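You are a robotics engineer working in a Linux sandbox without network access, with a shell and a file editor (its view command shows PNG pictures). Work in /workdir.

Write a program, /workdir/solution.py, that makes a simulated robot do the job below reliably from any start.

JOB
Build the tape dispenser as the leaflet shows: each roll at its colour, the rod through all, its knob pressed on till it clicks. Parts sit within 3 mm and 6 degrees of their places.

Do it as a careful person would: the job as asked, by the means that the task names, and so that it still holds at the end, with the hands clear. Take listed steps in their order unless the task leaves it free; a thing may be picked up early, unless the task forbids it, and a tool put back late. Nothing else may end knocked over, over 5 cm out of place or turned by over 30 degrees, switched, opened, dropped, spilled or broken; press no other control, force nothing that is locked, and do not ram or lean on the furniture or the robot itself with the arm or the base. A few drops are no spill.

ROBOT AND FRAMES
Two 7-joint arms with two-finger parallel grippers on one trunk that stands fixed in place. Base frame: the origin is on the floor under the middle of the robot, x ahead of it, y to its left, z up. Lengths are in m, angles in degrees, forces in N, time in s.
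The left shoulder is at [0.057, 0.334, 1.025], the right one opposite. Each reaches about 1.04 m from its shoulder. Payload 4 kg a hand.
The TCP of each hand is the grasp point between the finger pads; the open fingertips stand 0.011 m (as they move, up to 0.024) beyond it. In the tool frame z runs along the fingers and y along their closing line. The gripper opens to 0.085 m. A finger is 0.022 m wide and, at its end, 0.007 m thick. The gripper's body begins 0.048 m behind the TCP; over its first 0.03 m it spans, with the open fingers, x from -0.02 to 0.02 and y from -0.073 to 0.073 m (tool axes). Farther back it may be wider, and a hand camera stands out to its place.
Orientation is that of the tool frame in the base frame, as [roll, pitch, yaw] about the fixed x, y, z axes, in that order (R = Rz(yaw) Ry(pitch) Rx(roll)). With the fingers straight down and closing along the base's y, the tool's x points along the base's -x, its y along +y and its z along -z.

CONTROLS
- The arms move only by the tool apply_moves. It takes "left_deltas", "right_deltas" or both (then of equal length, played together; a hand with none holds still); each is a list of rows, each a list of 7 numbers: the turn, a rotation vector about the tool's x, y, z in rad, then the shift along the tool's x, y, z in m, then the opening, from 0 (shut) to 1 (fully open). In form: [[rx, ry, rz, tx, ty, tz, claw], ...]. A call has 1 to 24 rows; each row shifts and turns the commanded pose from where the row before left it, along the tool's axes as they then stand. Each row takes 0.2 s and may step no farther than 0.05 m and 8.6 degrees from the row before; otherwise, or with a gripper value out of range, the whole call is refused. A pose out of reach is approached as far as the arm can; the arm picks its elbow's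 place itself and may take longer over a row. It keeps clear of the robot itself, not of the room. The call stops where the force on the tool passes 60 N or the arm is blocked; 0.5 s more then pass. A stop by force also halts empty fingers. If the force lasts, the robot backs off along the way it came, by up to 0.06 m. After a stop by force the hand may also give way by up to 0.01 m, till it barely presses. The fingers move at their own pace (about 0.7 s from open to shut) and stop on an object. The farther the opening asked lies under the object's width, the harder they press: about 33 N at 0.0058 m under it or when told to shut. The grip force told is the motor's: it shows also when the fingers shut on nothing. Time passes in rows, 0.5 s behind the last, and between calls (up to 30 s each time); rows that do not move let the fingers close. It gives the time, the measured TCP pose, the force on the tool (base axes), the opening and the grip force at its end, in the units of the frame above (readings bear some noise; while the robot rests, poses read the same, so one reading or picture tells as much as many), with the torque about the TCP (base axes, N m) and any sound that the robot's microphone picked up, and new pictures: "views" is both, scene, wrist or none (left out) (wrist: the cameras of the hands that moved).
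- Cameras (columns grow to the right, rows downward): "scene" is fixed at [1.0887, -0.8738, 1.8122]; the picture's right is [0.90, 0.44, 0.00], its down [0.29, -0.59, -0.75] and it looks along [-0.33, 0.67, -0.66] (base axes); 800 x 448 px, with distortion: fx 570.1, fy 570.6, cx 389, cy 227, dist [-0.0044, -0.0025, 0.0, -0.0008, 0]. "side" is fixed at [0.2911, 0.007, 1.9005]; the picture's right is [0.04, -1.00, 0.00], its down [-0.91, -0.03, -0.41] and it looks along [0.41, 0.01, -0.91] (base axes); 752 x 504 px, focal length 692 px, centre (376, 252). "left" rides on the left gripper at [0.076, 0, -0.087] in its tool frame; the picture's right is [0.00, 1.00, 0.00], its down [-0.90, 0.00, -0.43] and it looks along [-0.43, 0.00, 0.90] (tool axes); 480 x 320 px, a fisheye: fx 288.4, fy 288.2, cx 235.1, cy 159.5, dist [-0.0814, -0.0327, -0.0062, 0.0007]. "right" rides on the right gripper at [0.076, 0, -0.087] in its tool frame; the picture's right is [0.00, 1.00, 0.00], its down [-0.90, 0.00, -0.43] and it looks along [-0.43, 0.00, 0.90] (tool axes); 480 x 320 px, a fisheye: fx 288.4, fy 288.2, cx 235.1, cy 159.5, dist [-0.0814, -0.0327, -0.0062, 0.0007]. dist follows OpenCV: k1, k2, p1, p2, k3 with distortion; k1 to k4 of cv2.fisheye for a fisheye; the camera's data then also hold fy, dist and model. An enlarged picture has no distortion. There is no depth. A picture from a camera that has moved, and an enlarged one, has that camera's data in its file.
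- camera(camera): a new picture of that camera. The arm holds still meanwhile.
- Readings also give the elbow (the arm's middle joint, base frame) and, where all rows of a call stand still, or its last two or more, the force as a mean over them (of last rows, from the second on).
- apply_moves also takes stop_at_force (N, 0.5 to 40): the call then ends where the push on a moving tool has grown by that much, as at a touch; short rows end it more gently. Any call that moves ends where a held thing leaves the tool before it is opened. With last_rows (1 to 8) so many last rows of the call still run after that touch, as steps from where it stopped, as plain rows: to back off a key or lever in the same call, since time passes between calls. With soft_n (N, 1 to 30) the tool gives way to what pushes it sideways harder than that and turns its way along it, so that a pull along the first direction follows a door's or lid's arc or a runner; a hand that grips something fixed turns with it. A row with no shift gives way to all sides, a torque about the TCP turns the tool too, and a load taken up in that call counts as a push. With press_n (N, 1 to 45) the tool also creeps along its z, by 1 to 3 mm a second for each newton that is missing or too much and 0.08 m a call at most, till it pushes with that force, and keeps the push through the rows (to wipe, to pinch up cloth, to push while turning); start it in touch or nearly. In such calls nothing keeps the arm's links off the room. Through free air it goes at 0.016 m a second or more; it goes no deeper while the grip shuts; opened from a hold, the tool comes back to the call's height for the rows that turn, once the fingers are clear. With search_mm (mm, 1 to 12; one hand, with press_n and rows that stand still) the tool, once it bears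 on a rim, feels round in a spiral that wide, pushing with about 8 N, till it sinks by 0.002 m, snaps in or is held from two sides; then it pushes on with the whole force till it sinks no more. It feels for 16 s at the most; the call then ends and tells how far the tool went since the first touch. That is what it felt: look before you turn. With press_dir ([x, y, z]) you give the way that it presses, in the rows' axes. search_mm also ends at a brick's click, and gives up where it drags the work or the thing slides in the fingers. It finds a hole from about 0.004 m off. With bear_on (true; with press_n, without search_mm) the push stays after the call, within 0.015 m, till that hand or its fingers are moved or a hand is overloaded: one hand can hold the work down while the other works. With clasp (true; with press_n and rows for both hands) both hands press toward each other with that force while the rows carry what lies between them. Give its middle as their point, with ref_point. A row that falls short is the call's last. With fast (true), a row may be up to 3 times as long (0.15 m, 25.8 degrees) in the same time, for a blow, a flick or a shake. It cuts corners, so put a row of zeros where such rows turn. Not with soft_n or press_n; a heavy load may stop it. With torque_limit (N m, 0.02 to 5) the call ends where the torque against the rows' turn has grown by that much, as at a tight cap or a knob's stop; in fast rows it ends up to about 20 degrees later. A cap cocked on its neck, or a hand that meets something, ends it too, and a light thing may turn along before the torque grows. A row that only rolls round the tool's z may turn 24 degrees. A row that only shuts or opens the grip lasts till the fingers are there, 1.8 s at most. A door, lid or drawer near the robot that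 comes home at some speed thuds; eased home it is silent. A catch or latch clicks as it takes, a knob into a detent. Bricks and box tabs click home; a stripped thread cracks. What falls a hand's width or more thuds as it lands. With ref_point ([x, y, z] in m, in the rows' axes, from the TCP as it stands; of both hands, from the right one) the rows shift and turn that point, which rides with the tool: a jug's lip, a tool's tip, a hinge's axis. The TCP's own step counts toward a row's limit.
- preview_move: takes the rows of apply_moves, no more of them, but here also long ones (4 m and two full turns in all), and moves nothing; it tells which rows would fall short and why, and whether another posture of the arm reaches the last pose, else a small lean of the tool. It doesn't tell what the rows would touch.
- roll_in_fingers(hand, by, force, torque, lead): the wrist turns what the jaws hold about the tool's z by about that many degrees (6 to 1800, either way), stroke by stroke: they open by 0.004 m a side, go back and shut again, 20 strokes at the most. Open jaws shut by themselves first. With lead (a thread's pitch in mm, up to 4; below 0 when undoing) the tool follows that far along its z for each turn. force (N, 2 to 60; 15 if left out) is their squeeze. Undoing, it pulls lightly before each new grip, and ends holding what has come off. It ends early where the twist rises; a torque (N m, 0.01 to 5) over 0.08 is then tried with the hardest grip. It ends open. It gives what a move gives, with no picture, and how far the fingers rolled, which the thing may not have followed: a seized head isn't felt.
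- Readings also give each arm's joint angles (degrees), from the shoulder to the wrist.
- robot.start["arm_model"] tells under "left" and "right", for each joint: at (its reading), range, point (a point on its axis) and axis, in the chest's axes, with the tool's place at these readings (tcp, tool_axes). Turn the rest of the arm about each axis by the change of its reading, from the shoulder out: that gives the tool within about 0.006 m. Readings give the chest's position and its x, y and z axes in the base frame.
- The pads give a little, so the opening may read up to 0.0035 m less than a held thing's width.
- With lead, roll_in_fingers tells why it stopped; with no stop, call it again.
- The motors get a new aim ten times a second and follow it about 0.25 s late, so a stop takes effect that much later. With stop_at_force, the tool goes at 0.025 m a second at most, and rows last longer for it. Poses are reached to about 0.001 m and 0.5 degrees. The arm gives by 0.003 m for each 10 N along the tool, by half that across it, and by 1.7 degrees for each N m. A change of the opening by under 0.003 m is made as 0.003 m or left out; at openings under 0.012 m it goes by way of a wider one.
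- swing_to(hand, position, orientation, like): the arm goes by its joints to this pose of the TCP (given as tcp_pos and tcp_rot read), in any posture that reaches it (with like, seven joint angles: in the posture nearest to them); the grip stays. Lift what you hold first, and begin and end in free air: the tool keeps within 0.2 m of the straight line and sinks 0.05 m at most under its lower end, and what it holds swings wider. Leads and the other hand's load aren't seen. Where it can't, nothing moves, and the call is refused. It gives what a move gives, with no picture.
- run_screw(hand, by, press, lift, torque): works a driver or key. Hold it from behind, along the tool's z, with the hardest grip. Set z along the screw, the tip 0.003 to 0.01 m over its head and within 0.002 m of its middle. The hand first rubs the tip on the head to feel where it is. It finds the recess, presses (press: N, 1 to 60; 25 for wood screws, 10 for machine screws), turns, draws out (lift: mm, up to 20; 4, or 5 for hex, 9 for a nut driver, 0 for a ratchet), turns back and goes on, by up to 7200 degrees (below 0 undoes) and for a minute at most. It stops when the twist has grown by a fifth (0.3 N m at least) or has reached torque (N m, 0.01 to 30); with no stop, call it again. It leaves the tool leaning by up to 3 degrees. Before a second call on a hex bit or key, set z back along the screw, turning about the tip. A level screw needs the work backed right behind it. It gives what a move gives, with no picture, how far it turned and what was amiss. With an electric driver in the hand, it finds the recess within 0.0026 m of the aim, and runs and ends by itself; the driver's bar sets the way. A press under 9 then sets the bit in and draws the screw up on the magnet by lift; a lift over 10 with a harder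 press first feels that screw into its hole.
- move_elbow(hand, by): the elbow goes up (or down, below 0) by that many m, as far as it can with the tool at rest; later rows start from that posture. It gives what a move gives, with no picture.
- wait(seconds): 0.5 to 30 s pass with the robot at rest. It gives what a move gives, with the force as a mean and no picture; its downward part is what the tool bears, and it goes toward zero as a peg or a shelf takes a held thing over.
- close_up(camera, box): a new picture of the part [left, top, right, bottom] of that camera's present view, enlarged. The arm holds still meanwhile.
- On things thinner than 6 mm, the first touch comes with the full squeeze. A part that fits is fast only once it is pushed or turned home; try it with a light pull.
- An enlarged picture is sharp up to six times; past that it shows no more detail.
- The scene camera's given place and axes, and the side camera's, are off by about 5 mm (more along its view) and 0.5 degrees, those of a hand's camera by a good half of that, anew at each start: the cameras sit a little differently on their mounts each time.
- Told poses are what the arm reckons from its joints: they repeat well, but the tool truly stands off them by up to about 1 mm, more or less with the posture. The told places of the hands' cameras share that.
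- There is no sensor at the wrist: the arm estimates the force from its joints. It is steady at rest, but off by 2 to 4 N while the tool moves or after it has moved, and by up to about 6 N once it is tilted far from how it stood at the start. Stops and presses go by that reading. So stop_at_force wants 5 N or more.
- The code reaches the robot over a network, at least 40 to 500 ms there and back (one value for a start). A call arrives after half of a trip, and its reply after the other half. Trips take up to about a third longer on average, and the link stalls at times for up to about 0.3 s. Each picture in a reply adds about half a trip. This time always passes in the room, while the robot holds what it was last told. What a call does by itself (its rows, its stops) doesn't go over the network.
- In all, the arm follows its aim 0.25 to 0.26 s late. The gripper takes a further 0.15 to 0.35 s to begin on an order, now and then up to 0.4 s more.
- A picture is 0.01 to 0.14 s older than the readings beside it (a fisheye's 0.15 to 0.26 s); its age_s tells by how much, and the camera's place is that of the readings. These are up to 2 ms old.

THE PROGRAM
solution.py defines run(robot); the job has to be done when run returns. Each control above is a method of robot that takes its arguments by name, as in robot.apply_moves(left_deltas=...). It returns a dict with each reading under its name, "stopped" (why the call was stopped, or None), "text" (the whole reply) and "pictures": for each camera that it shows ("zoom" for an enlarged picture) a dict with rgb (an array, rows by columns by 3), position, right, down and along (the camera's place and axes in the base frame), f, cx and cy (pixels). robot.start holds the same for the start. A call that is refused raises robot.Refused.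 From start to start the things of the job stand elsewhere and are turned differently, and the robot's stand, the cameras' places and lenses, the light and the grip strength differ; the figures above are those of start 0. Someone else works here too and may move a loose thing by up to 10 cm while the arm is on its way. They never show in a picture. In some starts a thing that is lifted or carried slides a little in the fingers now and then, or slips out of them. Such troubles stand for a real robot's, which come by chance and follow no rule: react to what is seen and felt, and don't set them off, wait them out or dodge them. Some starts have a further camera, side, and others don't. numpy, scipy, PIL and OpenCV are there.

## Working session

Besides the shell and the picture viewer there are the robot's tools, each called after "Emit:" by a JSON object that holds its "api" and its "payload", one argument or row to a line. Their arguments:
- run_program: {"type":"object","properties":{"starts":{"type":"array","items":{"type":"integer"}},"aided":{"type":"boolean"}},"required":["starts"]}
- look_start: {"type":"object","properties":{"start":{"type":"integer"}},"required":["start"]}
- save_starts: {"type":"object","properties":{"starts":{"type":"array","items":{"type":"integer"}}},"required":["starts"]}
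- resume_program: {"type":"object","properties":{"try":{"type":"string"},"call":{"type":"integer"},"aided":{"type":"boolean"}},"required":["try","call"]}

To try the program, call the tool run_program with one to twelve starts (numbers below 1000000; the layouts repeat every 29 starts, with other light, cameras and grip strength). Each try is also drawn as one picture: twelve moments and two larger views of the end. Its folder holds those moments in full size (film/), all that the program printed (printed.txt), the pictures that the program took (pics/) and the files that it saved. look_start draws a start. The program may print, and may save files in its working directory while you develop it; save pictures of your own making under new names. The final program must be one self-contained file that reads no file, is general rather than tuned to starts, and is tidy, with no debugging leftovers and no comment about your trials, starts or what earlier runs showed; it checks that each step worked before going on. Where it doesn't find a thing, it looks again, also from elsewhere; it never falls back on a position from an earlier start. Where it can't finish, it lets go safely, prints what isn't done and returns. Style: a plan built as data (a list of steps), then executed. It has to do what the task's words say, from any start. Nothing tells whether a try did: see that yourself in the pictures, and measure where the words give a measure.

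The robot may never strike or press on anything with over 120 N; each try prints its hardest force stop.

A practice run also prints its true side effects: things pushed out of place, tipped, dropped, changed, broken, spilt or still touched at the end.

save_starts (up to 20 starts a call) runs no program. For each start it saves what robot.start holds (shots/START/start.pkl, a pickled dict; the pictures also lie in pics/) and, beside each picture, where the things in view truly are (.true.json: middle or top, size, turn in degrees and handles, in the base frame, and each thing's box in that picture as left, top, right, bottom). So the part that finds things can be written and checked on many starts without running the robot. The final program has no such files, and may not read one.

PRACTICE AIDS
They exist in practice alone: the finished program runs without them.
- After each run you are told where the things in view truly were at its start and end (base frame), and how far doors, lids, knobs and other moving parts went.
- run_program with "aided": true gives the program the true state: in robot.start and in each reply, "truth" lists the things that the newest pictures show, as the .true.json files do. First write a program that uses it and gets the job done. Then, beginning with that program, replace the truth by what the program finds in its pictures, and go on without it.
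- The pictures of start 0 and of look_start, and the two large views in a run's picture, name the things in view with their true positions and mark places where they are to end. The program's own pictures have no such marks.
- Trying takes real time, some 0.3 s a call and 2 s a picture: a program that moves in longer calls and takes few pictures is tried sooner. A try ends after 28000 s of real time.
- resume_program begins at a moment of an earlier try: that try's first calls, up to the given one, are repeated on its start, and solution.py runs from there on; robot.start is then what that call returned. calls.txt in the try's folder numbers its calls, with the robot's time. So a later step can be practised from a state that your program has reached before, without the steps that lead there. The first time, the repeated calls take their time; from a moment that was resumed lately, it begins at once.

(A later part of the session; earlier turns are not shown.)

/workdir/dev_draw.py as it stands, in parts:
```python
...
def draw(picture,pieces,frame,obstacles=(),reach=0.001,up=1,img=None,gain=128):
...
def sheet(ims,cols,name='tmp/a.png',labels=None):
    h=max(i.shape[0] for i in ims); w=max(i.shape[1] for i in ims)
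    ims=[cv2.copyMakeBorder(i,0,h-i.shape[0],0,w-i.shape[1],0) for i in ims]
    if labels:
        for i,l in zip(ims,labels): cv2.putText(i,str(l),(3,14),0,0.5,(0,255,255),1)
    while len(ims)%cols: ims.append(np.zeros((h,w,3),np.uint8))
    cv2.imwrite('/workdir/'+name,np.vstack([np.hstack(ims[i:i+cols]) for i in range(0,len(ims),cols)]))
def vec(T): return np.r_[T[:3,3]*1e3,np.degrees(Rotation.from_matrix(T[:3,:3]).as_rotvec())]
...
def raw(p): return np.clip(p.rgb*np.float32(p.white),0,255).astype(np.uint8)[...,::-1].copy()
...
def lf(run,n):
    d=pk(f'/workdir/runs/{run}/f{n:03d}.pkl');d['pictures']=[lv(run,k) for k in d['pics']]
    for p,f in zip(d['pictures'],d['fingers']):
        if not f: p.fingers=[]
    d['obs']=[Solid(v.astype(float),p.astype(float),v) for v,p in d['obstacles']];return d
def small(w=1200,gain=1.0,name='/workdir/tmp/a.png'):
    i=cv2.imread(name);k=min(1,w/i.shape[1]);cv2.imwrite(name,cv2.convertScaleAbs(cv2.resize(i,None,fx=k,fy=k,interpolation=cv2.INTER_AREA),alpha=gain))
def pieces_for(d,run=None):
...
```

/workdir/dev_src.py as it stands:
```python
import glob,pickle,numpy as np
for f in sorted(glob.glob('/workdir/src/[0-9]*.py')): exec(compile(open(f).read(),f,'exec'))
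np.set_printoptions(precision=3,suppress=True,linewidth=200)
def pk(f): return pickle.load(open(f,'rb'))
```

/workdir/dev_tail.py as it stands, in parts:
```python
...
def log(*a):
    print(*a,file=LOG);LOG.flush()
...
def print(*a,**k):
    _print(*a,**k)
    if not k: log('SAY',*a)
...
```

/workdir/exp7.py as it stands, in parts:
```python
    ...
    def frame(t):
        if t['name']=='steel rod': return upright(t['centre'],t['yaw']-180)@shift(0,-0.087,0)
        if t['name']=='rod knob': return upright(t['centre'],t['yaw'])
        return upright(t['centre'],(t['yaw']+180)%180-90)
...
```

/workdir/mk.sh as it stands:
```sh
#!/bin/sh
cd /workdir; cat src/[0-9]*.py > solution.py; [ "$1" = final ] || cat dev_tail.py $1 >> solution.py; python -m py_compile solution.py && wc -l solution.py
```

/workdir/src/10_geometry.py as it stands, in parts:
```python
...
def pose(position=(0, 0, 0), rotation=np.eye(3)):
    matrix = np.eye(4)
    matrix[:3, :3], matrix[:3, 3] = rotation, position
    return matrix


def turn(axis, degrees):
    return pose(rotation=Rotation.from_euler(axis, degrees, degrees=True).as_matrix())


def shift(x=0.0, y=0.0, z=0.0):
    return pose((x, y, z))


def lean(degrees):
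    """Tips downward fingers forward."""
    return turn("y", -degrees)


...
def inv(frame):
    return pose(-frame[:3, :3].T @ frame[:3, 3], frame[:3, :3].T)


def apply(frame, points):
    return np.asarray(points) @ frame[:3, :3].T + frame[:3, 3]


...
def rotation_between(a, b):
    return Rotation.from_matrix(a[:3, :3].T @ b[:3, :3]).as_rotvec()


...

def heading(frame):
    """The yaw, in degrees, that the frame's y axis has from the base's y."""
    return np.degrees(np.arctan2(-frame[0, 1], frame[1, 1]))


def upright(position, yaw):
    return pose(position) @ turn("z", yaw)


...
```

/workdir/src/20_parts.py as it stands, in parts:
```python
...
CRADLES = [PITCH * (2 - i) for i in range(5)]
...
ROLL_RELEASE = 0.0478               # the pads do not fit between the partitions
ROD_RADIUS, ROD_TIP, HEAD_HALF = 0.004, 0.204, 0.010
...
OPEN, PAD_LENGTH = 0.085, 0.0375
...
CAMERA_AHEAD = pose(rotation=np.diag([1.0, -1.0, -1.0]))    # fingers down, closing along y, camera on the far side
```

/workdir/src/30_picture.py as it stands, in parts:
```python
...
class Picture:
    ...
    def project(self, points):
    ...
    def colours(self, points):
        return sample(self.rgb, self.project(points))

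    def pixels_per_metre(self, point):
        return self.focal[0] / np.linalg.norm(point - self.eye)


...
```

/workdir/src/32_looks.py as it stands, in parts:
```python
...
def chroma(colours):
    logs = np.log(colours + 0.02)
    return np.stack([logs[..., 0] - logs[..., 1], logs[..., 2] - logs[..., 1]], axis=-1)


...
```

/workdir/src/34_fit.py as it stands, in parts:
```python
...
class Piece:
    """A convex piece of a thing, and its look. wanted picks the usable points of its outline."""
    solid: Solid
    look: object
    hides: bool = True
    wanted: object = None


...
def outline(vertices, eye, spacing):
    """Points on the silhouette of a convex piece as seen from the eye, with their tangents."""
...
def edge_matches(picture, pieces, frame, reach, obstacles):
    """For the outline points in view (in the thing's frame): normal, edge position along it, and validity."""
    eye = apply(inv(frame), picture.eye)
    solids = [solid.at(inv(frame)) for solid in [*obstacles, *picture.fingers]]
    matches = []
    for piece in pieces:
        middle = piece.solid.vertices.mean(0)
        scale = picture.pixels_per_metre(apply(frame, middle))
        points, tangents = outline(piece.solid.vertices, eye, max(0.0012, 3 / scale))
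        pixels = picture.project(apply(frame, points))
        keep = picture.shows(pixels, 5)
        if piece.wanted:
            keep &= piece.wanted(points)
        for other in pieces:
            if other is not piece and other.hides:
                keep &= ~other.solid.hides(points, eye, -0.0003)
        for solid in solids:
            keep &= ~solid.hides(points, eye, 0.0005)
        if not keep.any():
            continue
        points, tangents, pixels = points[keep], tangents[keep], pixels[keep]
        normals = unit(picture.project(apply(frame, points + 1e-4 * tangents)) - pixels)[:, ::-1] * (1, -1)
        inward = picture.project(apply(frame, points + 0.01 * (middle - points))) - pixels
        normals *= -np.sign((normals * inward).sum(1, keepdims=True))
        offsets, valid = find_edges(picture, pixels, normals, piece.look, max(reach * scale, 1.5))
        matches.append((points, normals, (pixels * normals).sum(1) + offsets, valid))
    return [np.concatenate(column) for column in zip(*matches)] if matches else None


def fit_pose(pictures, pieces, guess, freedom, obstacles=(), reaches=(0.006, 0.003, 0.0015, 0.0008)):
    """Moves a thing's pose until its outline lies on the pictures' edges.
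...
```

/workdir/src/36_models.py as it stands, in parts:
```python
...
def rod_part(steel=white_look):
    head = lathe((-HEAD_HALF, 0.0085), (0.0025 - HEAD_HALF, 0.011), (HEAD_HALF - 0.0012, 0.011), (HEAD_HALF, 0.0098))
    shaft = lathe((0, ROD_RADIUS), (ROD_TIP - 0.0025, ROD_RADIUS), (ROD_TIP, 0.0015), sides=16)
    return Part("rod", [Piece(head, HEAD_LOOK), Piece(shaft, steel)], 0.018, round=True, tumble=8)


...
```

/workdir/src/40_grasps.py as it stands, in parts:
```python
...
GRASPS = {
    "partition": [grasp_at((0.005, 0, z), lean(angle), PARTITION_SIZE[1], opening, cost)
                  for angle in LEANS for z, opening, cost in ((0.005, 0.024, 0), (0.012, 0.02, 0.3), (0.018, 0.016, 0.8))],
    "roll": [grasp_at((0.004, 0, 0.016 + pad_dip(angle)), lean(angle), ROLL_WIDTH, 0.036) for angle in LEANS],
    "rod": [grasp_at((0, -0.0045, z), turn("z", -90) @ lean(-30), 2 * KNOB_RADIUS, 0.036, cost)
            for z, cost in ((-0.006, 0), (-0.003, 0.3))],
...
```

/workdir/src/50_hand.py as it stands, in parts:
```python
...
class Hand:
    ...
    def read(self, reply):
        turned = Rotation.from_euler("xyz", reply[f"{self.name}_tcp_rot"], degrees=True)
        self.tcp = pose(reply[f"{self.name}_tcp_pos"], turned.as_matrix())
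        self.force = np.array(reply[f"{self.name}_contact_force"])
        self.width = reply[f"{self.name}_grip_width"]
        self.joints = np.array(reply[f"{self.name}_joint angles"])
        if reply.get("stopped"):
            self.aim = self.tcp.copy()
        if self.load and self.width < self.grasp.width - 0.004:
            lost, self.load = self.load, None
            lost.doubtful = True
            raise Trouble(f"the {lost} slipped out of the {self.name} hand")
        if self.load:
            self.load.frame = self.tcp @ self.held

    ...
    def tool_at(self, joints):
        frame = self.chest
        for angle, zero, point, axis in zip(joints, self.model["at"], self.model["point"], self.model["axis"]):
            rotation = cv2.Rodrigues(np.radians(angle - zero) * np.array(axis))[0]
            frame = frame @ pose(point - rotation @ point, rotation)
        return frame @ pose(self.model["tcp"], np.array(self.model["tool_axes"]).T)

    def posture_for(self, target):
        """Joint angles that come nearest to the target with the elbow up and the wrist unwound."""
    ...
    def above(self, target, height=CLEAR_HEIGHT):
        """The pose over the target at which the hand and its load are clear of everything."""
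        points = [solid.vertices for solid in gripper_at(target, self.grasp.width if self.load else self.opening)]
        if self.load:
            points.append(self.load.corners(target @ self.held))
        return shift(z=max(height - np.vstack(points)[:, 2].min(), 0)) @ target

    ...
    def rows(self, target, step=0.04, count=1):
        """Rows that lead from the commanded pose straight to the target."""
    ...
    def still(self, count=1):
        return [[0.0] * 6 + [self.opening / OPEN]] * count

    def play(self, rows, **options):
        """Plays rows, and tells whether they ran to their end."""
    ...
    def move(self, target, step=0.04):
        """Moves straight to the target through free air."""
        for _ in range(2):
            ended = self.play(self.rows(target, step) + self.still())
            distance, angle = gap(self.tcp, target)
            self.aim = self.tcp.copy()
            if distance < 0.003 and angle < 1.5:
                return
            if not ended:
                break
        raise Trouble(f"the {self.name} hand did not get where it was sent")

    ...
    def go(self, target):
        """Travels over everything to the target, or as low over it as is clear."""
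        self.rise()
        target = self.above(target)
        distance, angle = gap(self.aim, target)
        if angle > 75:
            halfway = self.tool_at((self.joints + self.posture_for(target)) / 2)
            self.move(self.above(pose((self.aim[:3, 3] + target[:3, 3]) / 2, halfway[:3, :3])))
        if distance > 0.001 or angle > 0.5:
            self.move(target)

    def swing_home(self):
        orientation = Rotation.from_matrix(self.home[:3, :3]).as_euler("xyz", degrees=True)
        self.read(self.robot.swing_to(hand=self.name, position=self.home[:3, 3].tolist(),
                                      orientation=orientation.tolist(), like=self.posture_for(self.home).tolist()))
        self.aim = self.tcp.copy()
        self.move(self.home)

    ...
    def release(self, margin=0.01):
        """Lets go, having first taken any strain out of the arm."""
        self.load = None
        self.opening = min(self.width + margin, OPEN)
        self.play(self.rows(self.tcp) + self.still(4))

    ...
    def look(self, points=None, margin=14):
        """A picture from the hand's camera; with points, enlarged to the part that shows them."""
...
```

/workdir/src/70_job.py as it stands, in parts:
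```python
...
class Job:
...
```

```bash
cd /workdir && cat > exp8.py <<'E'

def _run(robot):
    job=Job(robot);h=job.right
    h.swing_home()
    def res(tag):
        log(tag,'res',np.r_[(h.tcp[:3,3]-h.aim[:3,3])*1e3,np.degrees(rotation_between(h.aim,h.tcp))].round(2).tolist(),np.round(h.joints).astype(int))
    def P(x,y,z,a=35,yaw=0): return shift(x,y,z)@turn('z',yaw)@lean(a)@CAMERA_AHEAD
    for k in range(3):
        for t in [P(.68,-.098,.893,40,10),P(.645,.135,.893,45),P(.735,.137,.892,45),P(.735,.137,.877,45),P(.735,.137,.86,45),P(.735,.137,.893,45),P(.6,-.3,.9,20)]:
            h.play(h.rows(t)+h.still());res('move ')
            if k==1: h.play(h.still());res(' still');h.play(h.still(3));res(' still')
E
./mk.sh exp8.py
```

```text
1551 solution.py
```

Emit:
{"api": "run_program", "payload": {
  "starts": [8],
  "aided": true
}}

```text
start 8: the program ran to its end; ended at 75 s after 37 calls; force stops 0; side effects: none; picture: runs/018_start8/film.png
truly, at the start (base frame, m): dispenser base middle [0.746, 0.105, 0.752], turned -89.0 degrees; partition middle [0.727, 0.452, 0.771], turned -89.0 degrees; partition middle [0.727, 0.414, 0.771], turned -89.0 degrees; partition middle [0.728, 0.376, 0.771], turned -89.0 degrees; partition middle [0.728, 0.338, 0.771], turned -89.0 degrees; partition middle [0.729, 0.3, 0.771], turned -89.0 degrees; partition middle [0.729, 0.262, 0.771], turned -89.0 degrees; satin roll middle [0.729, -0.242, 0.772], turned -75.0 degrees; satin roll middle [0.69, -0.094, 0.772], turned -75.0 degrees; satin roll middle [0.742, -0.291, 0.772], turned -75.0 degrees; satin roll middle [0.716, -0.193, 0.772], turned -75.0 degrees; satin roll middle [0.703, -0.143, 0.772], turned -75.0 degrees; steel rod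 middle [0.624, -0.218, 0.758], turned -165.0 degrees; rod knob middle [0.637, 0.31, 0.755], turned 1.0 degrees; satin roll tray middle [0.679, -0.203, 0.749], turned -75.0 degrees
truly, at the end (base frame, m): dispenser base middle [0.746, 0.105, 0.752], turned -89.0 degrees; partition middle [0.727, 0.452, 0.771], turned -89.0 degrees; partition middle [0.727, 0.414, 0.771], turned -89.0 degrees; partition middle [0.728, 0.376, 0.771], turned -89.0 degrees; partition middle [0.728, 0.338, 0.771], turned -89.0 degrees; partition middle [0.729, 0.3, 0.771], turned -89.0 degrees; partition middle [0.729, 0.262, 0.771], turned -89.0 degrees; satin roll middle [0.729, -0.242, 0.772], turned -75.0 degrees; satin roll middle [0.69, -0.094, 0.772], turned -75.0 degrees; satin roll middle [0.742, -0.291, 0.772], turned -75.0 degrees; satin roll middle [0.716, -0.193, 0.772], turned -75.0 degrees; satin roll middle [0.703, -0.143, 0.772], turned -75.0 degrees; steel rod middle [0.624, -0.218, 0.758], turned -165.0 degrees; rod knob middle [0.637, 0.31, 0.755], turned 1.0 degrees; satin roll tray middle [0.679, -0.203, 0.749], turned -75.0 degrees; yellow t-shirt middle [0.778, -0.556, 0.77], its own corners (two of the hem, then the upper outer ends) [[0.767, -0.524, 0.749], [0.76, -0.55, 0.741], [0.692, -0.614, 0.741], [0.878, -0.529, 0.742]], the middle of its top edge [0.795, -0.6, 0.742], 21% lying open
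```

```bash
cd /workdir && grep res runs/$(ls runs | tail -1)/log.txt | sed 's/  */ /g'
```

```text
move res [0.3, 0.9, 1.4, -0.03, -0.1, 0.15] [ 35 37 15 100 12 5 -28]
move res [2.1, 0.3, 1.8, 0.05, 0.2, 0.35] [ 72 57 43 73 1 29 -56]
move res [0.8, 0.9, 1.8, -0.05, 0.2, 0.35] [ 60 63 38 54 -1 36 -50]
move res [1.2, 0.6, 2.4, 0.05, 0.2, 0.35] [ 60 64 38 55 -1 34 -51]
move res [1.0, 0.3, 2.4, -0.05, 0.2, 0.35] [ 60 66 38 55 -1 33 -52]
move res [1.5, 0.1, 2.5, 0.05, 0.2, 0.35] [ 60 63 38 54 -1 36 -50]
move res [-0.9, 1.5, 0.7, 0.1, 0.1, 0.28] [ 9 28 7 103 -4 29 0]
move res [0.6, 1.3, 1.3, 0.01, 0.2, 0.23] [ 36 38 17 100 -2 4 -14]
 still res [0.6, 1.1, 1.1, 0.01, 0.2, 0.23] [ 36 38 17 100 -2 4 -14]
 still res [0.6, 1.1, 1.2, 0.01, 0.2, 0.23] [ 36 38 17 100 -2 4 -14]
move res [1.9, 0.9, 2.6, -0.11, -0.1, 0.21] [ 75 59 50 72 -12 30 -46]
 still res [1.8, 0.9, 2.4, -0.21, -0.1, 0.21] [ 75 59 50 72 -12 30 -46]
 still res [1.8, 0.9, 2.4, -0.21, -0.1, 0.21] [ 75 59 50 72 -12 30 -46]
move res [1.4, 0.2, 2.5, -0.21, -0.2, 0.21] [ 62 65 46 54 -13 37 -43]
 still res [1.3, 0.4, 2.7, -0.21, -0.1, 0.21] [ 62 65 46 54 -13 37 -43]
 still res [1.3, 0.3, 2.6, -0.21, -0.1, 0.21] [ 62 65 46 54 -13 37 -43]
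move res [1.4, 0.7, 2.4, -0.21, -0.1, 0.21] [ 62 66 46 54 -13 36 -44]
 still res [1.5, 0.6, 2.6, -0.21, -0.1, 0.21] [ 62 66 46 54 -13 36 -44]
 still res [1.5, 0.5, 2.5, -0.21, -0.1, 0.21] [ 62 66 46 54 -13 36 -44]
move res [1.5, 0.8, 2.0, -0.21, -0.1, 0.21] [ 62 68 46 55 -13 34 -44]
 still res [1.6, 0.7, 2.1, -0.21, -0.1, 0.21] [ 62 68 46 55 -13 34 -44]
 still res [1.6, 0.8, 2.1, -0.21, -0.1, 0.21] [ 62 68 46 55 -13 34 -44]
move res [1.3, 0.7, 1.3, 0.02, 0.1, 0.28] [ 62 65 46 54 -13 36 -43]
 still res [1.1, 0.5, 2.1, 0.02, 0.1, 0.28] [ 62 65 46 54 -13 36 -43]
 still res [1.1, 0.5, 2.1, 0.02, 0.1, 0.28] [ 62 65 46 54 -13 36 -43]
move res [-0.6, 2.0, 1.7, -0.0, 0.3, 0.28] [ 16 28 17 104 -15 30 9]
 still res [-0.6, 1.9, 1.8, -0.1, 0.3, 0.28] [ 16 28 18 104 -15 30 9]
 still res [-0.6, 1.9, 1.8, -0.1, 0.3, 0.28] [ 16 28 18 104 -15 30 9]
move res [0.6, 1.9, 1.3, -0.13, 0.1, 0.15] [ 38 38 19 100 -15 5 -2]
move res [1.9, 0.7, 2.4, -0.21, 0.1, 0.21] [ 78 62 59 73 -26 32 -37]
move res [1.1, 1.3, 3.3, -0.21, 0.2, 0.21] [ 65 68 56 54 -26 39 -36]
move res [1.5, 1.5, 2.6, -0.21, 0.2, 0.21] [ 65 69 56 54 -26 37 -37]
move res [1.4, 1.6, 3.4, -0.21, 0.2, 0.21] [ 65 70 55 55 -26 36 -37]
move res [1.9, 1.0, 3.5, -0.18, 0.2, 0.28] [ 65 68 55 54 -25 39 -37]
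move res [-0.3, 2.2, 1.9, 0.06, 0.3, 0.37] [ 24 29 29 104 -26 32 19]
```

```bash
cd /workdir && awk '/#17[6-9] |#18[0-5] /' runs/017_start8/log.txt | sed 's/  */ /g' | cut -c1-170; python - <<'E'
from dev_draw import *
d=lf('017_start8',49);print(vec(d['frame']))
g=GRASPS['roll'][3]
d2=lf('017_start8',48);p=d2['pictures'][0];held=inv(p.tcp)@d2['frame']
print(vec(d['frame']@shift(0,CRADLES[1],ROLL_RELEASE)@inv(held)))
E
```

```text
 #176 t293.4 apply r p [679.6 -98.1 892.9] F [1.8, 1.6, -0.1] w 0.02 q [ 29 37 10 101 1 3 -10]
 #177 t296.4 apply r p [644.9 135. 892.8] F [0.6, 1.9, 0.6] w 0.02 q [ 70 57 44 70 -10 34 -44]
 #178 f48 v[54] track_load roll 0.96/73 d [-0.4 0. 0.6 0. -0. 0. ] err [ 0.4 -0.7 1.6] yaw 0.1 tilt 3
 #179 f49 v[55] track_base base 0.93/396 d [ 0.3 -0.4 -0.2 0. 0. -0.1] err [ 0.5 -0.3 0.1] yaw -0.2 tilt 0
 #180 t300.2 apply r p [734.6 138.8 891.9] F [1.7, 1.8, 0.9] w 0.02 q [ 58 64 40 48 -11 43 -41]
 #181 t301.5 apply r p [736.1 135.5 877.5] F [2.0, 1.1, -0.5] w 0.02 q [ 58 65 40 49 -11 42 -41]
 #182 t304.5 feel r p [736.3 138.7 827.9] F [1.2, 0.9, 2.1] w 0.02 q [ 58 69 40 51 -11 37 -43]
 #183 t306.4 apply r p [736.4 140.1 828.4] F [1.2, 0.5, 1.6] w 0.0265 q [ 58 69 40 50 -11 38 -43]
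 #184 t307.6 apply r p [737. 139.8 848.9] F [0.3, 1.8, 1.3] w 0.0265 q [ 58 68 40 50 -11 39 -43]
 #185 t309.4 apply r p [737.2 139.7 849.1] F [-0.2, 1.4, 1.5] w 0.0605 q [ 58 68 40 50 -11 39 -43]
[747.544 102.712 740.114   0.      0.      0.757]
[ 735.687  137.243  827.172 -168.934   -1.126  -61.487]
```

```bash
cd /workdir && cp -r src src_017 && python - <<'E'
import re
def sub(f,a,b,n=1):
    s=open('src/'+f).read();assert s.count(a)>=1,(f,a);open('src/'+f,'w').write(s.replace(a,b) if n==0 else s.replace(a,b,n))
sub('10_geometry.py','''def heading(frame):''','''def halfway(a, b):
    return pose((a[:3, 3] + b[:3, 3]) / 2, a[:3, :3] @ Rotation.from_rotvec(rotation_between(a, b) / 2).as_matrix())


def heading(frame):''')
sub('34_fit.py','''    """A convex piece of a thing, and its look. wanted picks the usable points of its outline."""
    solid: Solid
    look: object
''','''    """A convex piece of a thing, and its look (none: it only hides). wanted picks the usable points of its outline."""
    solid: Solid
    look: object = None
''')
sub('34_fit.py','''    for piece in pieces:
        middle''','''    for piece in (piece for piece in pieces if piece.look):
        middle''')
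sub('50_hand.py','''            self.aim = self.tcp.copy()
            if distance < 0.003 and angle < 1.5:
                return
            if not ended:''','''            if distance < 0.003 and angle < 1.5:
                self.aim = halfway(self.aim, self.tcp)      # part of a small miss is friction, which does not last
                return
            self.aim = self.tcp.copy()
            if not ended:''')
sub('50_hand.py','''            halfway = self.tool_at((self.joints + self.posture_for(target)) / 2)
            self.move(self.above(pose((self.aim[:3, 3] + target[:3, 3]) / 2, halfway[:3, :3])))''','''            middle = self.tool_at((self.joints + self.posture_for(target)) / 2)
            self.move(self.above(pose(halfway(self.aim, target)[:3, 3], middle[:3, :3])))''')
sub('50_hand.py','''        """Lets go, having first taken any strain out of the arm."""
        self.load = None
        self.opening = min(self.width + margin, OPEN)
        self.play(self.rows(self.tcp) + self.still(4))''','''        self.load = None
        self.opening = min(self.width + margin, OPEN)
        self.play(self.still(5))''')
E
cat t_fits.py t_search.py | head -70
```

```text
from dev_draw import *
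import sys,collections
res=collections.defaultdict(list)
for run in sys.argv[1:]:
    for f in sorted(glob.glob(f'runs/{run}/f[0-9]*.pkl')):
        n=int(f[-7:-4]);d=lf(run,n)
        if d['kind']=='pads' or 'examine' in d['by'] or d['share']<0.25: continue
        r=fit_pose(d['pictures'],pieces_for(d),d['guess'],d['freedom'],d['obs'],d['reaches'])
        res[d['kind'].split()[-1]+' '+d['by'].split('.')[0]].append((r.support,r.share,run[-2:],n))
for k,v in sorted(res.items()):
    v.sort();print(k,len(v),'med %.2f'%v[len(v)//2][0],*[f'{a:.2f}/{b:.2f}@{c}:{n}' for a,b,c,n in v[:5]])
from dev_draw import *
import time
def err(F,ts):
    G=min((tframe(t) for t in ts),key=lambda G:np.linalg.norm(G[:3,3]-F[:3,3]));d=(F[:3,3]-G[:3,3])[:2]*1e3
    return f'{np.linalg.norm(d):.1f}/{(heading(F)-heading(G)+90)%180-90:.0f}'
for s in range(1,9):
    run=f'013_start{s}';W=whites(run);l,r=lvw(run,3,W['left']),lvw(run,6,W['right']);T=lambda p,n:[t for t in p.truth if t['name']==n];t0=time.time()
    b=Part('base',base_pieces(),0);res=search(b,[l],[],count=2);b.frame=res[0][1];o=[f'base {res[0][0]:.2f} {err(b.frame,T(l,"dispenser base"))} ({res[1][0]:.2f})']
    res=search(partition_part(),[l],b.solids(),count=7);o.append('P '+' '.join(f'{sc:.2f}:{err(F,T(l,"partition"))}' for sc,F in res))
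    res=search(knob_part(),[l],[],count=2);o.append(f'K {res[0][0]:.2f} {err(res[0][1],T(l,"rod knob"))} ({res[-1][0]:.2f})')
    rolls=[]
    for c in list(COLOURS)[::-1]:
        p=roll_part(c);res=search(p,[r],b.solids()+[x for q in rolls for x in q.solids()],around([q.frame for q in rolls],0.065) if c=='white' else anywhere,count=2);p.frame=res[0][1];rolls.append(p);o.append(f'{c[0]} {res[0][0]:.2f} {err(res[0][1],T(r,"satin roll"))} ({res[-1][0]:.2f})')
    res=search(rod_part(),[r],b.solids(),count=2);o.append(f'rod {res[0][0]:.2f} {err(res[0][1],T(r,"steel rod"))} ({res[-1][0]:.2f})')
    print(s,f'{time.time()-t0:.0f}s',' | '.join(o))
```

```bash
cd /workdir && cat dev_src.py && cat > t_rod2.py <<'E'
from dev_draw import *
import sys
for run in sys.argv[1:]:
    for f in sorted(glob.glob(f'runs/{run}/f[0-9]*.pkl')):
        n=int(f[-7:-4]);d=pk(f)
        if d['kind']!='steel rod' or 'examine' in d['by']: continue
        d=lf(run,n)
        if 'aim' in d['by']:
            fits=[fit_pose(d['pictures'],pieces_for(d),d['guess']@turn('x',p),(0.0004,0.002,0.003,1,0,0.7),(),(0.005,0.003,0.0015,0.0006)) for p in (-3,-1.5,0,1.5,3)]
            print(run,n,'aim',*[f"{r.share:.2f}/{r.support:.2f}:{apply(inv(d['guess'])@r.frame,(0,ROD_TIP,0))[2]*1e3:.1f}" for r in fits])
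        else:
            fr=list(d['freedom']);fr[3]=0
            r=fit_pose(d['pictures'],pieces_for(d),upright(d['guess'][:3,3],heading(d['guess'])),fr,d['obs'],d['reaches'])
            t=[t for t in d['pictures'][0].truth if t['name']=='steel rod'][0]
            print(run,n,d['by'],f'{r.share:.2f}/{r.support:.2f}',((apply(r.frame,(0,.097,0))-t['centre'])*1e3).round(1))
E
python t_rod2.py 016_start2 017_start4 017_start1 015_start2; python t_fits.py 016_start2 017_start4 017_start1 017_start8
```

```text
import glob,pickle,numpy as np
for f in sorted(glob.glob('/workdir/src/[0-9]*.py')): exec(compile(open(f).read(),f,'exec'))
np.set_printoptions(precision=3,suppress=True,linewidth=200)
def pk(f): return pickle.load(open(f,'rb'))
016_start2 66 pick_up.track 0.69/0.48 [-0.5 -0.1 -0.7]
016_start2 67 pick_up.track 0.86/0.77 [-0.7  1.1 -0.5]
016_start2 69 aim 0.72/0.20:-8.4 0.70/0.20:-6.9 0.65/0.33:0.4 0.64/0.32:0.5 0.59/0.12:3.1
017_start4 77 pick_up.track 0.69/0.46 [ 0.   0.2 -1.6]
017_start4 78 pick_up.track 0.81/0.68 [ 0.4  1.8 -1. ]
017_start4 80 aim 0.79/0.23:-4.8 0.75/0.17:-1.5 0.76/0.52:0.9 0.77/0.52:0.9 0.65/0.15:4.4
017_start1 68 pick_up.track 0.68/0.45 [-0.1 -0.  -0.9]
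017_start1 69 pick_up.track 0.74/0.52 [-0.3  2.  -0.5]
017_start1 71 aim 0.82/0.20:-0.8 0.84/0.31:0.9 0.84/0.31:2.9 0.79/0.63:8.3 0.79/0.63:8.3
base track_base 64 med 0.89 0.00/0.29@t1:75 0.00/0.29@t1:76 0.15/0.41@t1:74 0.22/0.67@t1:73 0.77/0.86@t4:90
knob pick_up 4 med 0.61 0.38/0.48@t4:89 0.56/0.68@t2:77 0.61/0.71@t4:88 0.61/0.72@t2:78
knob track_load 2 med 0.91 0.91/0.91@t4:91 0.91/0.93@t2:80
partition lower_in 24 med 0.82 0.46/0.84@t4:20 0.55/0.86@t1:20 0.58/0.86@t1:27 0.61/0.89@t2:35 0.64/0.90@t4:25
partition pick_up 50 med 0.90 0.46/0.97@t1:34 0.57/0.97@t8:27 0.59/0.95@t8:22 0.60/0.99@t1:17 0.62/0.97@t8:37
partition track_load 24 med 0.95 0.05/0.86@t8:18 0.06/0.88@t4:13 0.58/0.98@t2:23 0.84/0.94@t4:23 0.84/0.98@t2:38
rod pick_up 6 med 0.20 0.06/0.78@t4:78 0.07/0.85@t2:67 0.11/0.70@t4:77 0.20/0.70@t1:68 0.39/0.74@t1:69
rod thread_rod 3 med 0.32 0.23/0.85@t1:71 0.32/0.65@t2:69 0.50/0.76@t4:80
roll lower_in 17 med 0.96 0.89/0.97@t1:57 0.91/0.99@t2:60 0.91/0.97@t1:47 0.92/0.98@t1:52 0.92/0.98@t8:50
roll pick_up 39 med 1.00 0.37/0.67@t4:42 0.51/0.78@t2:42 0.56/0.79@t1:44 0.62/0.82@t8:42 0.86/0.96@t4:41
roll track_load 17 med 0.94 0.06/0.48@t1:45 0.30/0.61@t8:43 0.40/0.65@t2:43 0.47/0.86@t2:58 0.52/0.86@t1:55
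sight aim_rod 3 med 0.65 0.61/0.80@t2:70 0.65/0.88@t1:72 0.75/0.85@t4:81
sight press_knob 2 med 0.76 0.76/0.89@t2:81 0.76/0.84@t4:92
```

```bash
cd /workdir && cat > t_rod3.py <<'E'
from dev_draw import *
import sys
ims=[]
for run in sys.argv[1:]:
    for f in sorted(glob.glob(f'runs/{run}/f[0-9]*.pkl')):
        n=int(f[-7:-4]);d=pk(f)
        if d['kind']!='steel rod' or 'aim' not in d['by']: continue
        d=lf(run,n);head,shaft=rod_part(steel_on_wood).pieces
        h=fit_pose(d['pictures'][:1],[head],d['guess'],(0.0004,0.002,0.002,0,0,0),(),(0.005,0.003,0.0015,0.0006))
        shaft.wanted=lambda p:p[:,1]>ROD_TIP-0.03
        fits=[fit_pose(d['pictures'][1:],[shaft],h.frame@turn('x',p),(0,0,0,1,0,0.7),(),(0.005,0.003,0.0015,0.0006)) for p in (-3,-1.5,0,1.5,3)]
        print(run,n,f'head {h.share:.2f}/{h.support:.2f}',vec(inv(d['guess'])@h.frame)[:3].round(1),*[f"{r.share:.2f}/{r.support:.2f}:{apply(inv(d['guess'])@r.frame,(0,ROD_TIP,0))[2]*1e3:.1f}" for r in fits])
        r=max(fits,key=lambda r:r.support);p=d['pictures'][1];ims.append(draw(p,[shaft],r.frame,img=raw(p)))
sheet(ims,3);small(1400)
E
python t_rod3.py 016_start2 017_start4 017_start1
```

```text
016_start2 69 head 0.94/0.91 [0.  1.6 0.4] 0.00/0.00:-10.3 0.00/0.00:-5.0 0.00/0.00:0.4 0.00/0.00:5.7 0.00/0.00:11.1
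017_start4 80 head 0.85/0.82 [-0.   1.4  0.2] 0.40/0.17:-8.3 0.38/0.16:-4.1 0.50/0.43:0.9 0.48/0.41:0.9 0.00/0.00:10.9
017_start1 71 head 0.86/0.78 [0.  0.2 0.7] 0.52/0.18:-4.9 0.68/0.22:-2.4 0.74/0.19:1.5 0.83/0.79:8.4 0.80/0.75:8.4
```

View /workdir/tmp/a.png

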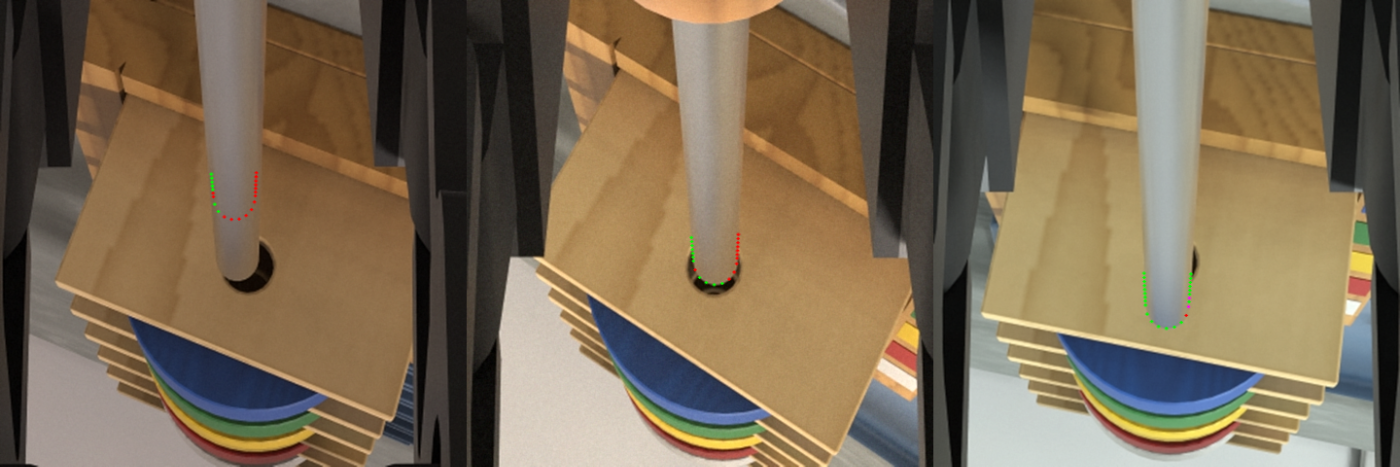

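```bash
cd /workdir && cat > t_rod4.py <<'E'
from dev_draw import *
ims=[]
for run,n in (('016_start2',69),('017_start4',80),('017_start1',71)):
    d=lf(run,n);p=d['pictures'][1];c=chroma(cv2.GaussianBlur(p.rgb,(0,0),1))
    v=c[...,1]-c[...,0]
    ims.append(cv2.applyColorMap(np.uint8(np.clip((v+0.8)/1.0,0,1)*255),cv2.COLORMAP_JET)[150:450,150:420])
    px=p.project(apply(d['frame'],(0,ROD_TIP-0.02,0))).astype(int)
    print(p.rgb.shape,p.pixels_per_metre(apply(d['frame'],(0,ROD_TIP,0))),v[px[1],px[0]-48:px[0]+49:4].round(2));print(p.rgb[px[1],px[0]-48:px[0]+49:4].mean(-1).round(2))
sheet(ims,3);small(1400)
E
python t_rod4.py
```

```text
(480, 480, 3) 4929.182216790887 [-0.59 -0.53 -0.54 -0.53 -0.54 -0.53 -0.52 -0.38 -0.24 -0.13 -0.1  -0.1  -0.11 -0.16 -0.22 -0.28 -0.36 -0.45 -0.49 -0.53 -0.6  -0.6  -0.59 -0.59 -0.58]
[0.75 0.82 0.78 0.79 0.78 0.79 0.79 0.7  0.73 0.75 0.75 0.77 0.75 0.75 0.74 0.73 0.73 0.69 0.77 0.86 0.7  0.7  0.72 0.71 0.74]
(480, 480, 3) 5014.421221350292 [-0.49 -0.5  -0.5  -0.5  -0.51 -0.51 -0.48 -0.32 -0.21 -0.15 -0.14 -0.16 -0.19 -0.24 -0.3  -0.34 -0.38 -0.44 -0.48 -0.56 -0.56 -0.56 -0.58 -0.58 -0.6 ]
[0.9  0.87 0.87 0.87 0.84 0.85 0.86 0.81 0.82 0.82 0.83 0.81 0.81 0.8  0.81 0.77 0.77 0.75 0.76 0.82 0.79 0.78 0.77 0.77 0.75]
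(480, 480, 3) 4953.999352613329 [-0.48 -0.48 -0.48 -0.48 -0.48 -0.49 -0.43 -0.23 -0.05  0.01  0.03  0.03  0.03  0.02 -0.   -0.05 -0.09 -0.2  -0.36 -0.52 -0.53 -0.52 -0.52 -0.51 -0.49]
[0.9  0.89 0.88 0.88 0.88 0.88 0.88 0.86 0.93 0.95 0.96 1.02 1.01 1.01 0.98 0.95 0.94 0.9  0.85 0.36 0.57 0.84 0.83 0.84 0.86]
```

View /workdir/tmp/a.png

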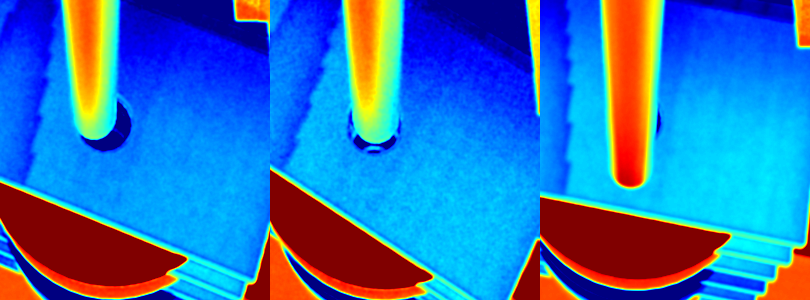

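```bash
cd /workdir && cat > t_rod5.py <<'E'
from dev_draw import *
def tip_pitch(picture, frame):
    pitches = np.arange(-5, 5, 0.05)
    probes = [(x, ROD_TIP - 0.0025, ROD_RADIUS) for x in (-0.01, -0.001, 0, 0.001, 0.01)]
    tints = chroma(picture.colours(np.array([apply(frame @ turn("x", pitch), probes) for pitch in pitches])))
    blueness = tints[..., 1] - tints[..., 0]
    steel = blueness[:, 1:4].mean(1) > blueness[:, ::4].max(1) + 0.07
    end = np.argmax(np.cumsum(steel - 0.5))
    print(''.join('#' if s else '.' for s in steel))
    return pitches[end] if 0 < end < len(pitches) - 10 and steel[:end][-20:].mean() > 0.8 else None
for run,n in (('016_start2',69),('017_start4',80),('017_start1',71)):
    d=lf(run,n)
    r=fit_pose(d['pictures'],pieces_for(d),d['guess'],(0.0004,0.002,0.003,0,0,0.7),(),(0.008,0.004,0.002,0.001))
    p=tip_pitch(d['pictures'][1],r.frame);F=r.frame@turn('x',p)
    t=[t for t in d['pictures'][1].truth if t['name']=='steel rod'][0]
    print(r.share,r.support,p,apply(inv(d['guess'])@F,(0,ROD_TIP,0))*1e3,(apply(F,(0,.097,0))-t['centre'])*1e3)
E
python t_rod5.py
```

```text
####################################################################################################....................................................................................................
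0.6645962732919255 0.36927484575427094 -0.050000000000017586 [ -0.42  205.63    0.209] [-0.398  1.345 -0.789]
#######################################################################################################.................................................................................................
0.7791411042944786 0.599420356797075 0.09999999999998188 [ -1.771 205.381   0.592] [ 0.275  1.294 -1.297]
################################################################################################################################################........................................................
0.86875 0.8328914228009155 2.1499999999999746 [  0.943 204.028   8.407] [-0.509  0.059  0.345]
```

```bash
cd /workdir && grep -h -E " f18 " runs/017_start8/log.txt; grep -h -E " f13 " runs/017_start4/log.txt; grep -h " f45 " runs/017_start1/log.txt; for r in 017_start1 017_start4 017_start8; do grep -h "track_load" runs/$r/log.txt | sed 's/.*track_load //; s/  */ /g' | cut -c1-100; done; python - <<'E'
from dev_draw import *
ims=[]
for run,n in (('017_start8',18),('017_start4',13),('017_start1',45)):
    d=lf(run,n);p=d['pictures'][0];ims.append(draw(p,pieces_for(d),d['frame'],d['obs'],img=raw(p)))
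sheet(ims,3);small(1400)
E
```

```text
  #64 f18 v[24] track_load partition 0.86/66 d [ -0.1  -0.2 -16.5  -0.   -0.4   0.2] err [-0.8 -1.   1.4] yaw 0.2 tilt 0
  #47 f13 v[19] track_load partition 0.88/66 d [  2.1  -0.  -19.2   0.   -0.8  -0. ] err [0.6 0.7 0.6] yaw -0.1 tilt 1
  #162 f45 v[51] track_load roll 0.48/34 d [-0.   0.   1.  -0.  -0.  -0.4] err [-0.8 -0.2  1.8] yaw 0.1 tilt 3
partition 1.00/84 d [ 0.1 -0.1 0.4 0. -0.1 0. ] err [-0.4 -0.4 -0.3] yaw -0.1 tilt 1
partition 1.00/84 d [-0.5 -0. 0.3 -0. 0. -0.1] err [ 0.3 -0.5 -0.2] yaw 0.3 tilt 1
partition 1.00/84 d [-0.1 -0. 0.8 0.1 0.8 0.1] err [ 0.2 -0.3 0.5] yaw 0.3 tilt 1
partition 0.99/82 d [-1.6 -0. -0.2 -0. 1.1 -0.1] err [-0. -0.2 0.8] yaw 0.0 tilt 1
partition 1.00/83 d [-1.1 -0. -0.7 -0. 1.1 -0.1] err [ 0.3 -0.7 -0.1] yaw 0.0 tilt 2
partition 0.98/84 d [-0.4 -0. 0.6 -0. -0.2 -0. ] err [ 0.2 -0.2 0.1] yaw 0.4 tilt 0
roll 0.48/34 d [-0. 0. 1. -0. -0. -0.4] err [-0.8 -0.2 1.8] yaw 0.1 tilt 3
roll 1.00/79 d [-1. 0.2 -1. 0.4 -0. -0.2] err [-0.1 -0.5 0.2] yaw -0.1 tilt 3
roll 0.86/68 d [-0.4 -0.1 -1. -0. -0. -0.1] err [-0.2 0.2 -0.4] yaw 0.3 tilt 3
roll 1.00/79 d [-0. -0. 0.4 -0. -0. -0.1] err [ 0.3 -0.6 0.5] yaw 0.0 tilt 3
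roll 1.00/78 d [-0.4 -0. -0.9 0.1 -0. 0.1] err [ 0.7 -0.4 0.7] yaw -0.5 tilt 3
partition 0.88/66 d [ 2.1 -0. -19.2 0. -0.8 -0. ] err [0.6 0.7 0.6] yaw -0.1 tilt 1
partition 0.95/82 d [-0.2 0. 0.8 0.1 -0.1 0. ] err [ 0.5 0.3 -0.1] yaw -0.2 tilt 0
partition 0.94/84 d [ 0.1 -0. 0.8 0. -1. -0. ] err [ 0.9 -0.3 0.6] yaw -0.1 tilt 0
partition 0.98/88 d [-0.5 -0. -0.5 0. -1.4 -0.1] err [0.5 0.2 0.4] yaw -0.3 tilt 0
partition 0.93/92 d [-0.3 -0. 0.3 0. -0. 0. ] err [ 0.5 0.1 -0.5] yaw -0.4 tilt 0
partition 0.98/80 d [-0.6 -0. -6.5 -0. -0.9 0. ] err [0.6 0.4 0.2] yaw -0.3 tilt 1
roll 0.68/54 d [ 0.2 0.1 -0.7 0.2 -0. 0.1] err [-0.1 0.1 -0.1] yaw 0.1 tilt 3
roll 1.00/81 d [-0.4 -0.1 -0.2 -0.1 -0. -0.3] err [-0.2 0.4 -1.3] yaw -0.0 tilt 3
roll 0.99/80 d [-0.7 0.4 0.4 0.9 -0. 0.4] err [-0.2 0.1 -0.7] yaw 0.1 tilt 4
roll 0.98/82 d [ 0.3 -0.4 -1.1 -0.8 -0. -0.3] err [-0.4 1. -0.9] yaw 0.3 tilt 5
roll 1.00/81 d [0.5 0.1 0.4 0.3 0. 0.1] err [-0.4 0.5 0.1] yaw -0.2 tilt 6
knob 0.91/51 d [ 0.1 -0.9 -0.4 0.1 0. 0.2] err [ 0.3 -0.1 -0.5] yaw 3.2 tilt 90
partition 1.00/89 d [ 0.1 -0. 1.5 -0.1 -0.4 -0.1] err [-1.1 -0.3 -0.3] yaw -0.4 tilt 0
partition 0.86/66 d [ -0.1 -0.2 -16.5 -0. -0.4 0.2] err [-0.8 -1. 1.4] yaw 0.2 tilt 0
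partition 1.00/86 d [0. 0. 0.6 0.1 0.1 0. ] err [-0.7 0.1 -0.5] yaw 0.0 tilt 0
partition 0.98/80 d [-0.3 -0. -6.6 0. -0.6 -0. ] err [-0.3 -0.7 -0.6] yaw 0.1 tilt 0
partition 1.00/89 d [-0.1 -0. 0.8 0. 0.1 -0. ] err [-0. -0.2 -0.3] yaw -0.2 tilt 0
partition 0.96/80 d [-0.6 -0. -4.1 -0.1 -0.2 -0.1] err [-0.7 -0.7 -0.7] yaw -0.2 tilt 0
roll 0.61/46 d [0.2 0.2 0.6 0.3 0. 0.1] err [-0. 0.3 1.4] yaw 0.2 tilt 4
roll 0.96/73 d [-0.4 0. 0.6 0. -0. 0. ] err [ 0.4 -0.7 1.6] yaw 0.1 tilt 3
```

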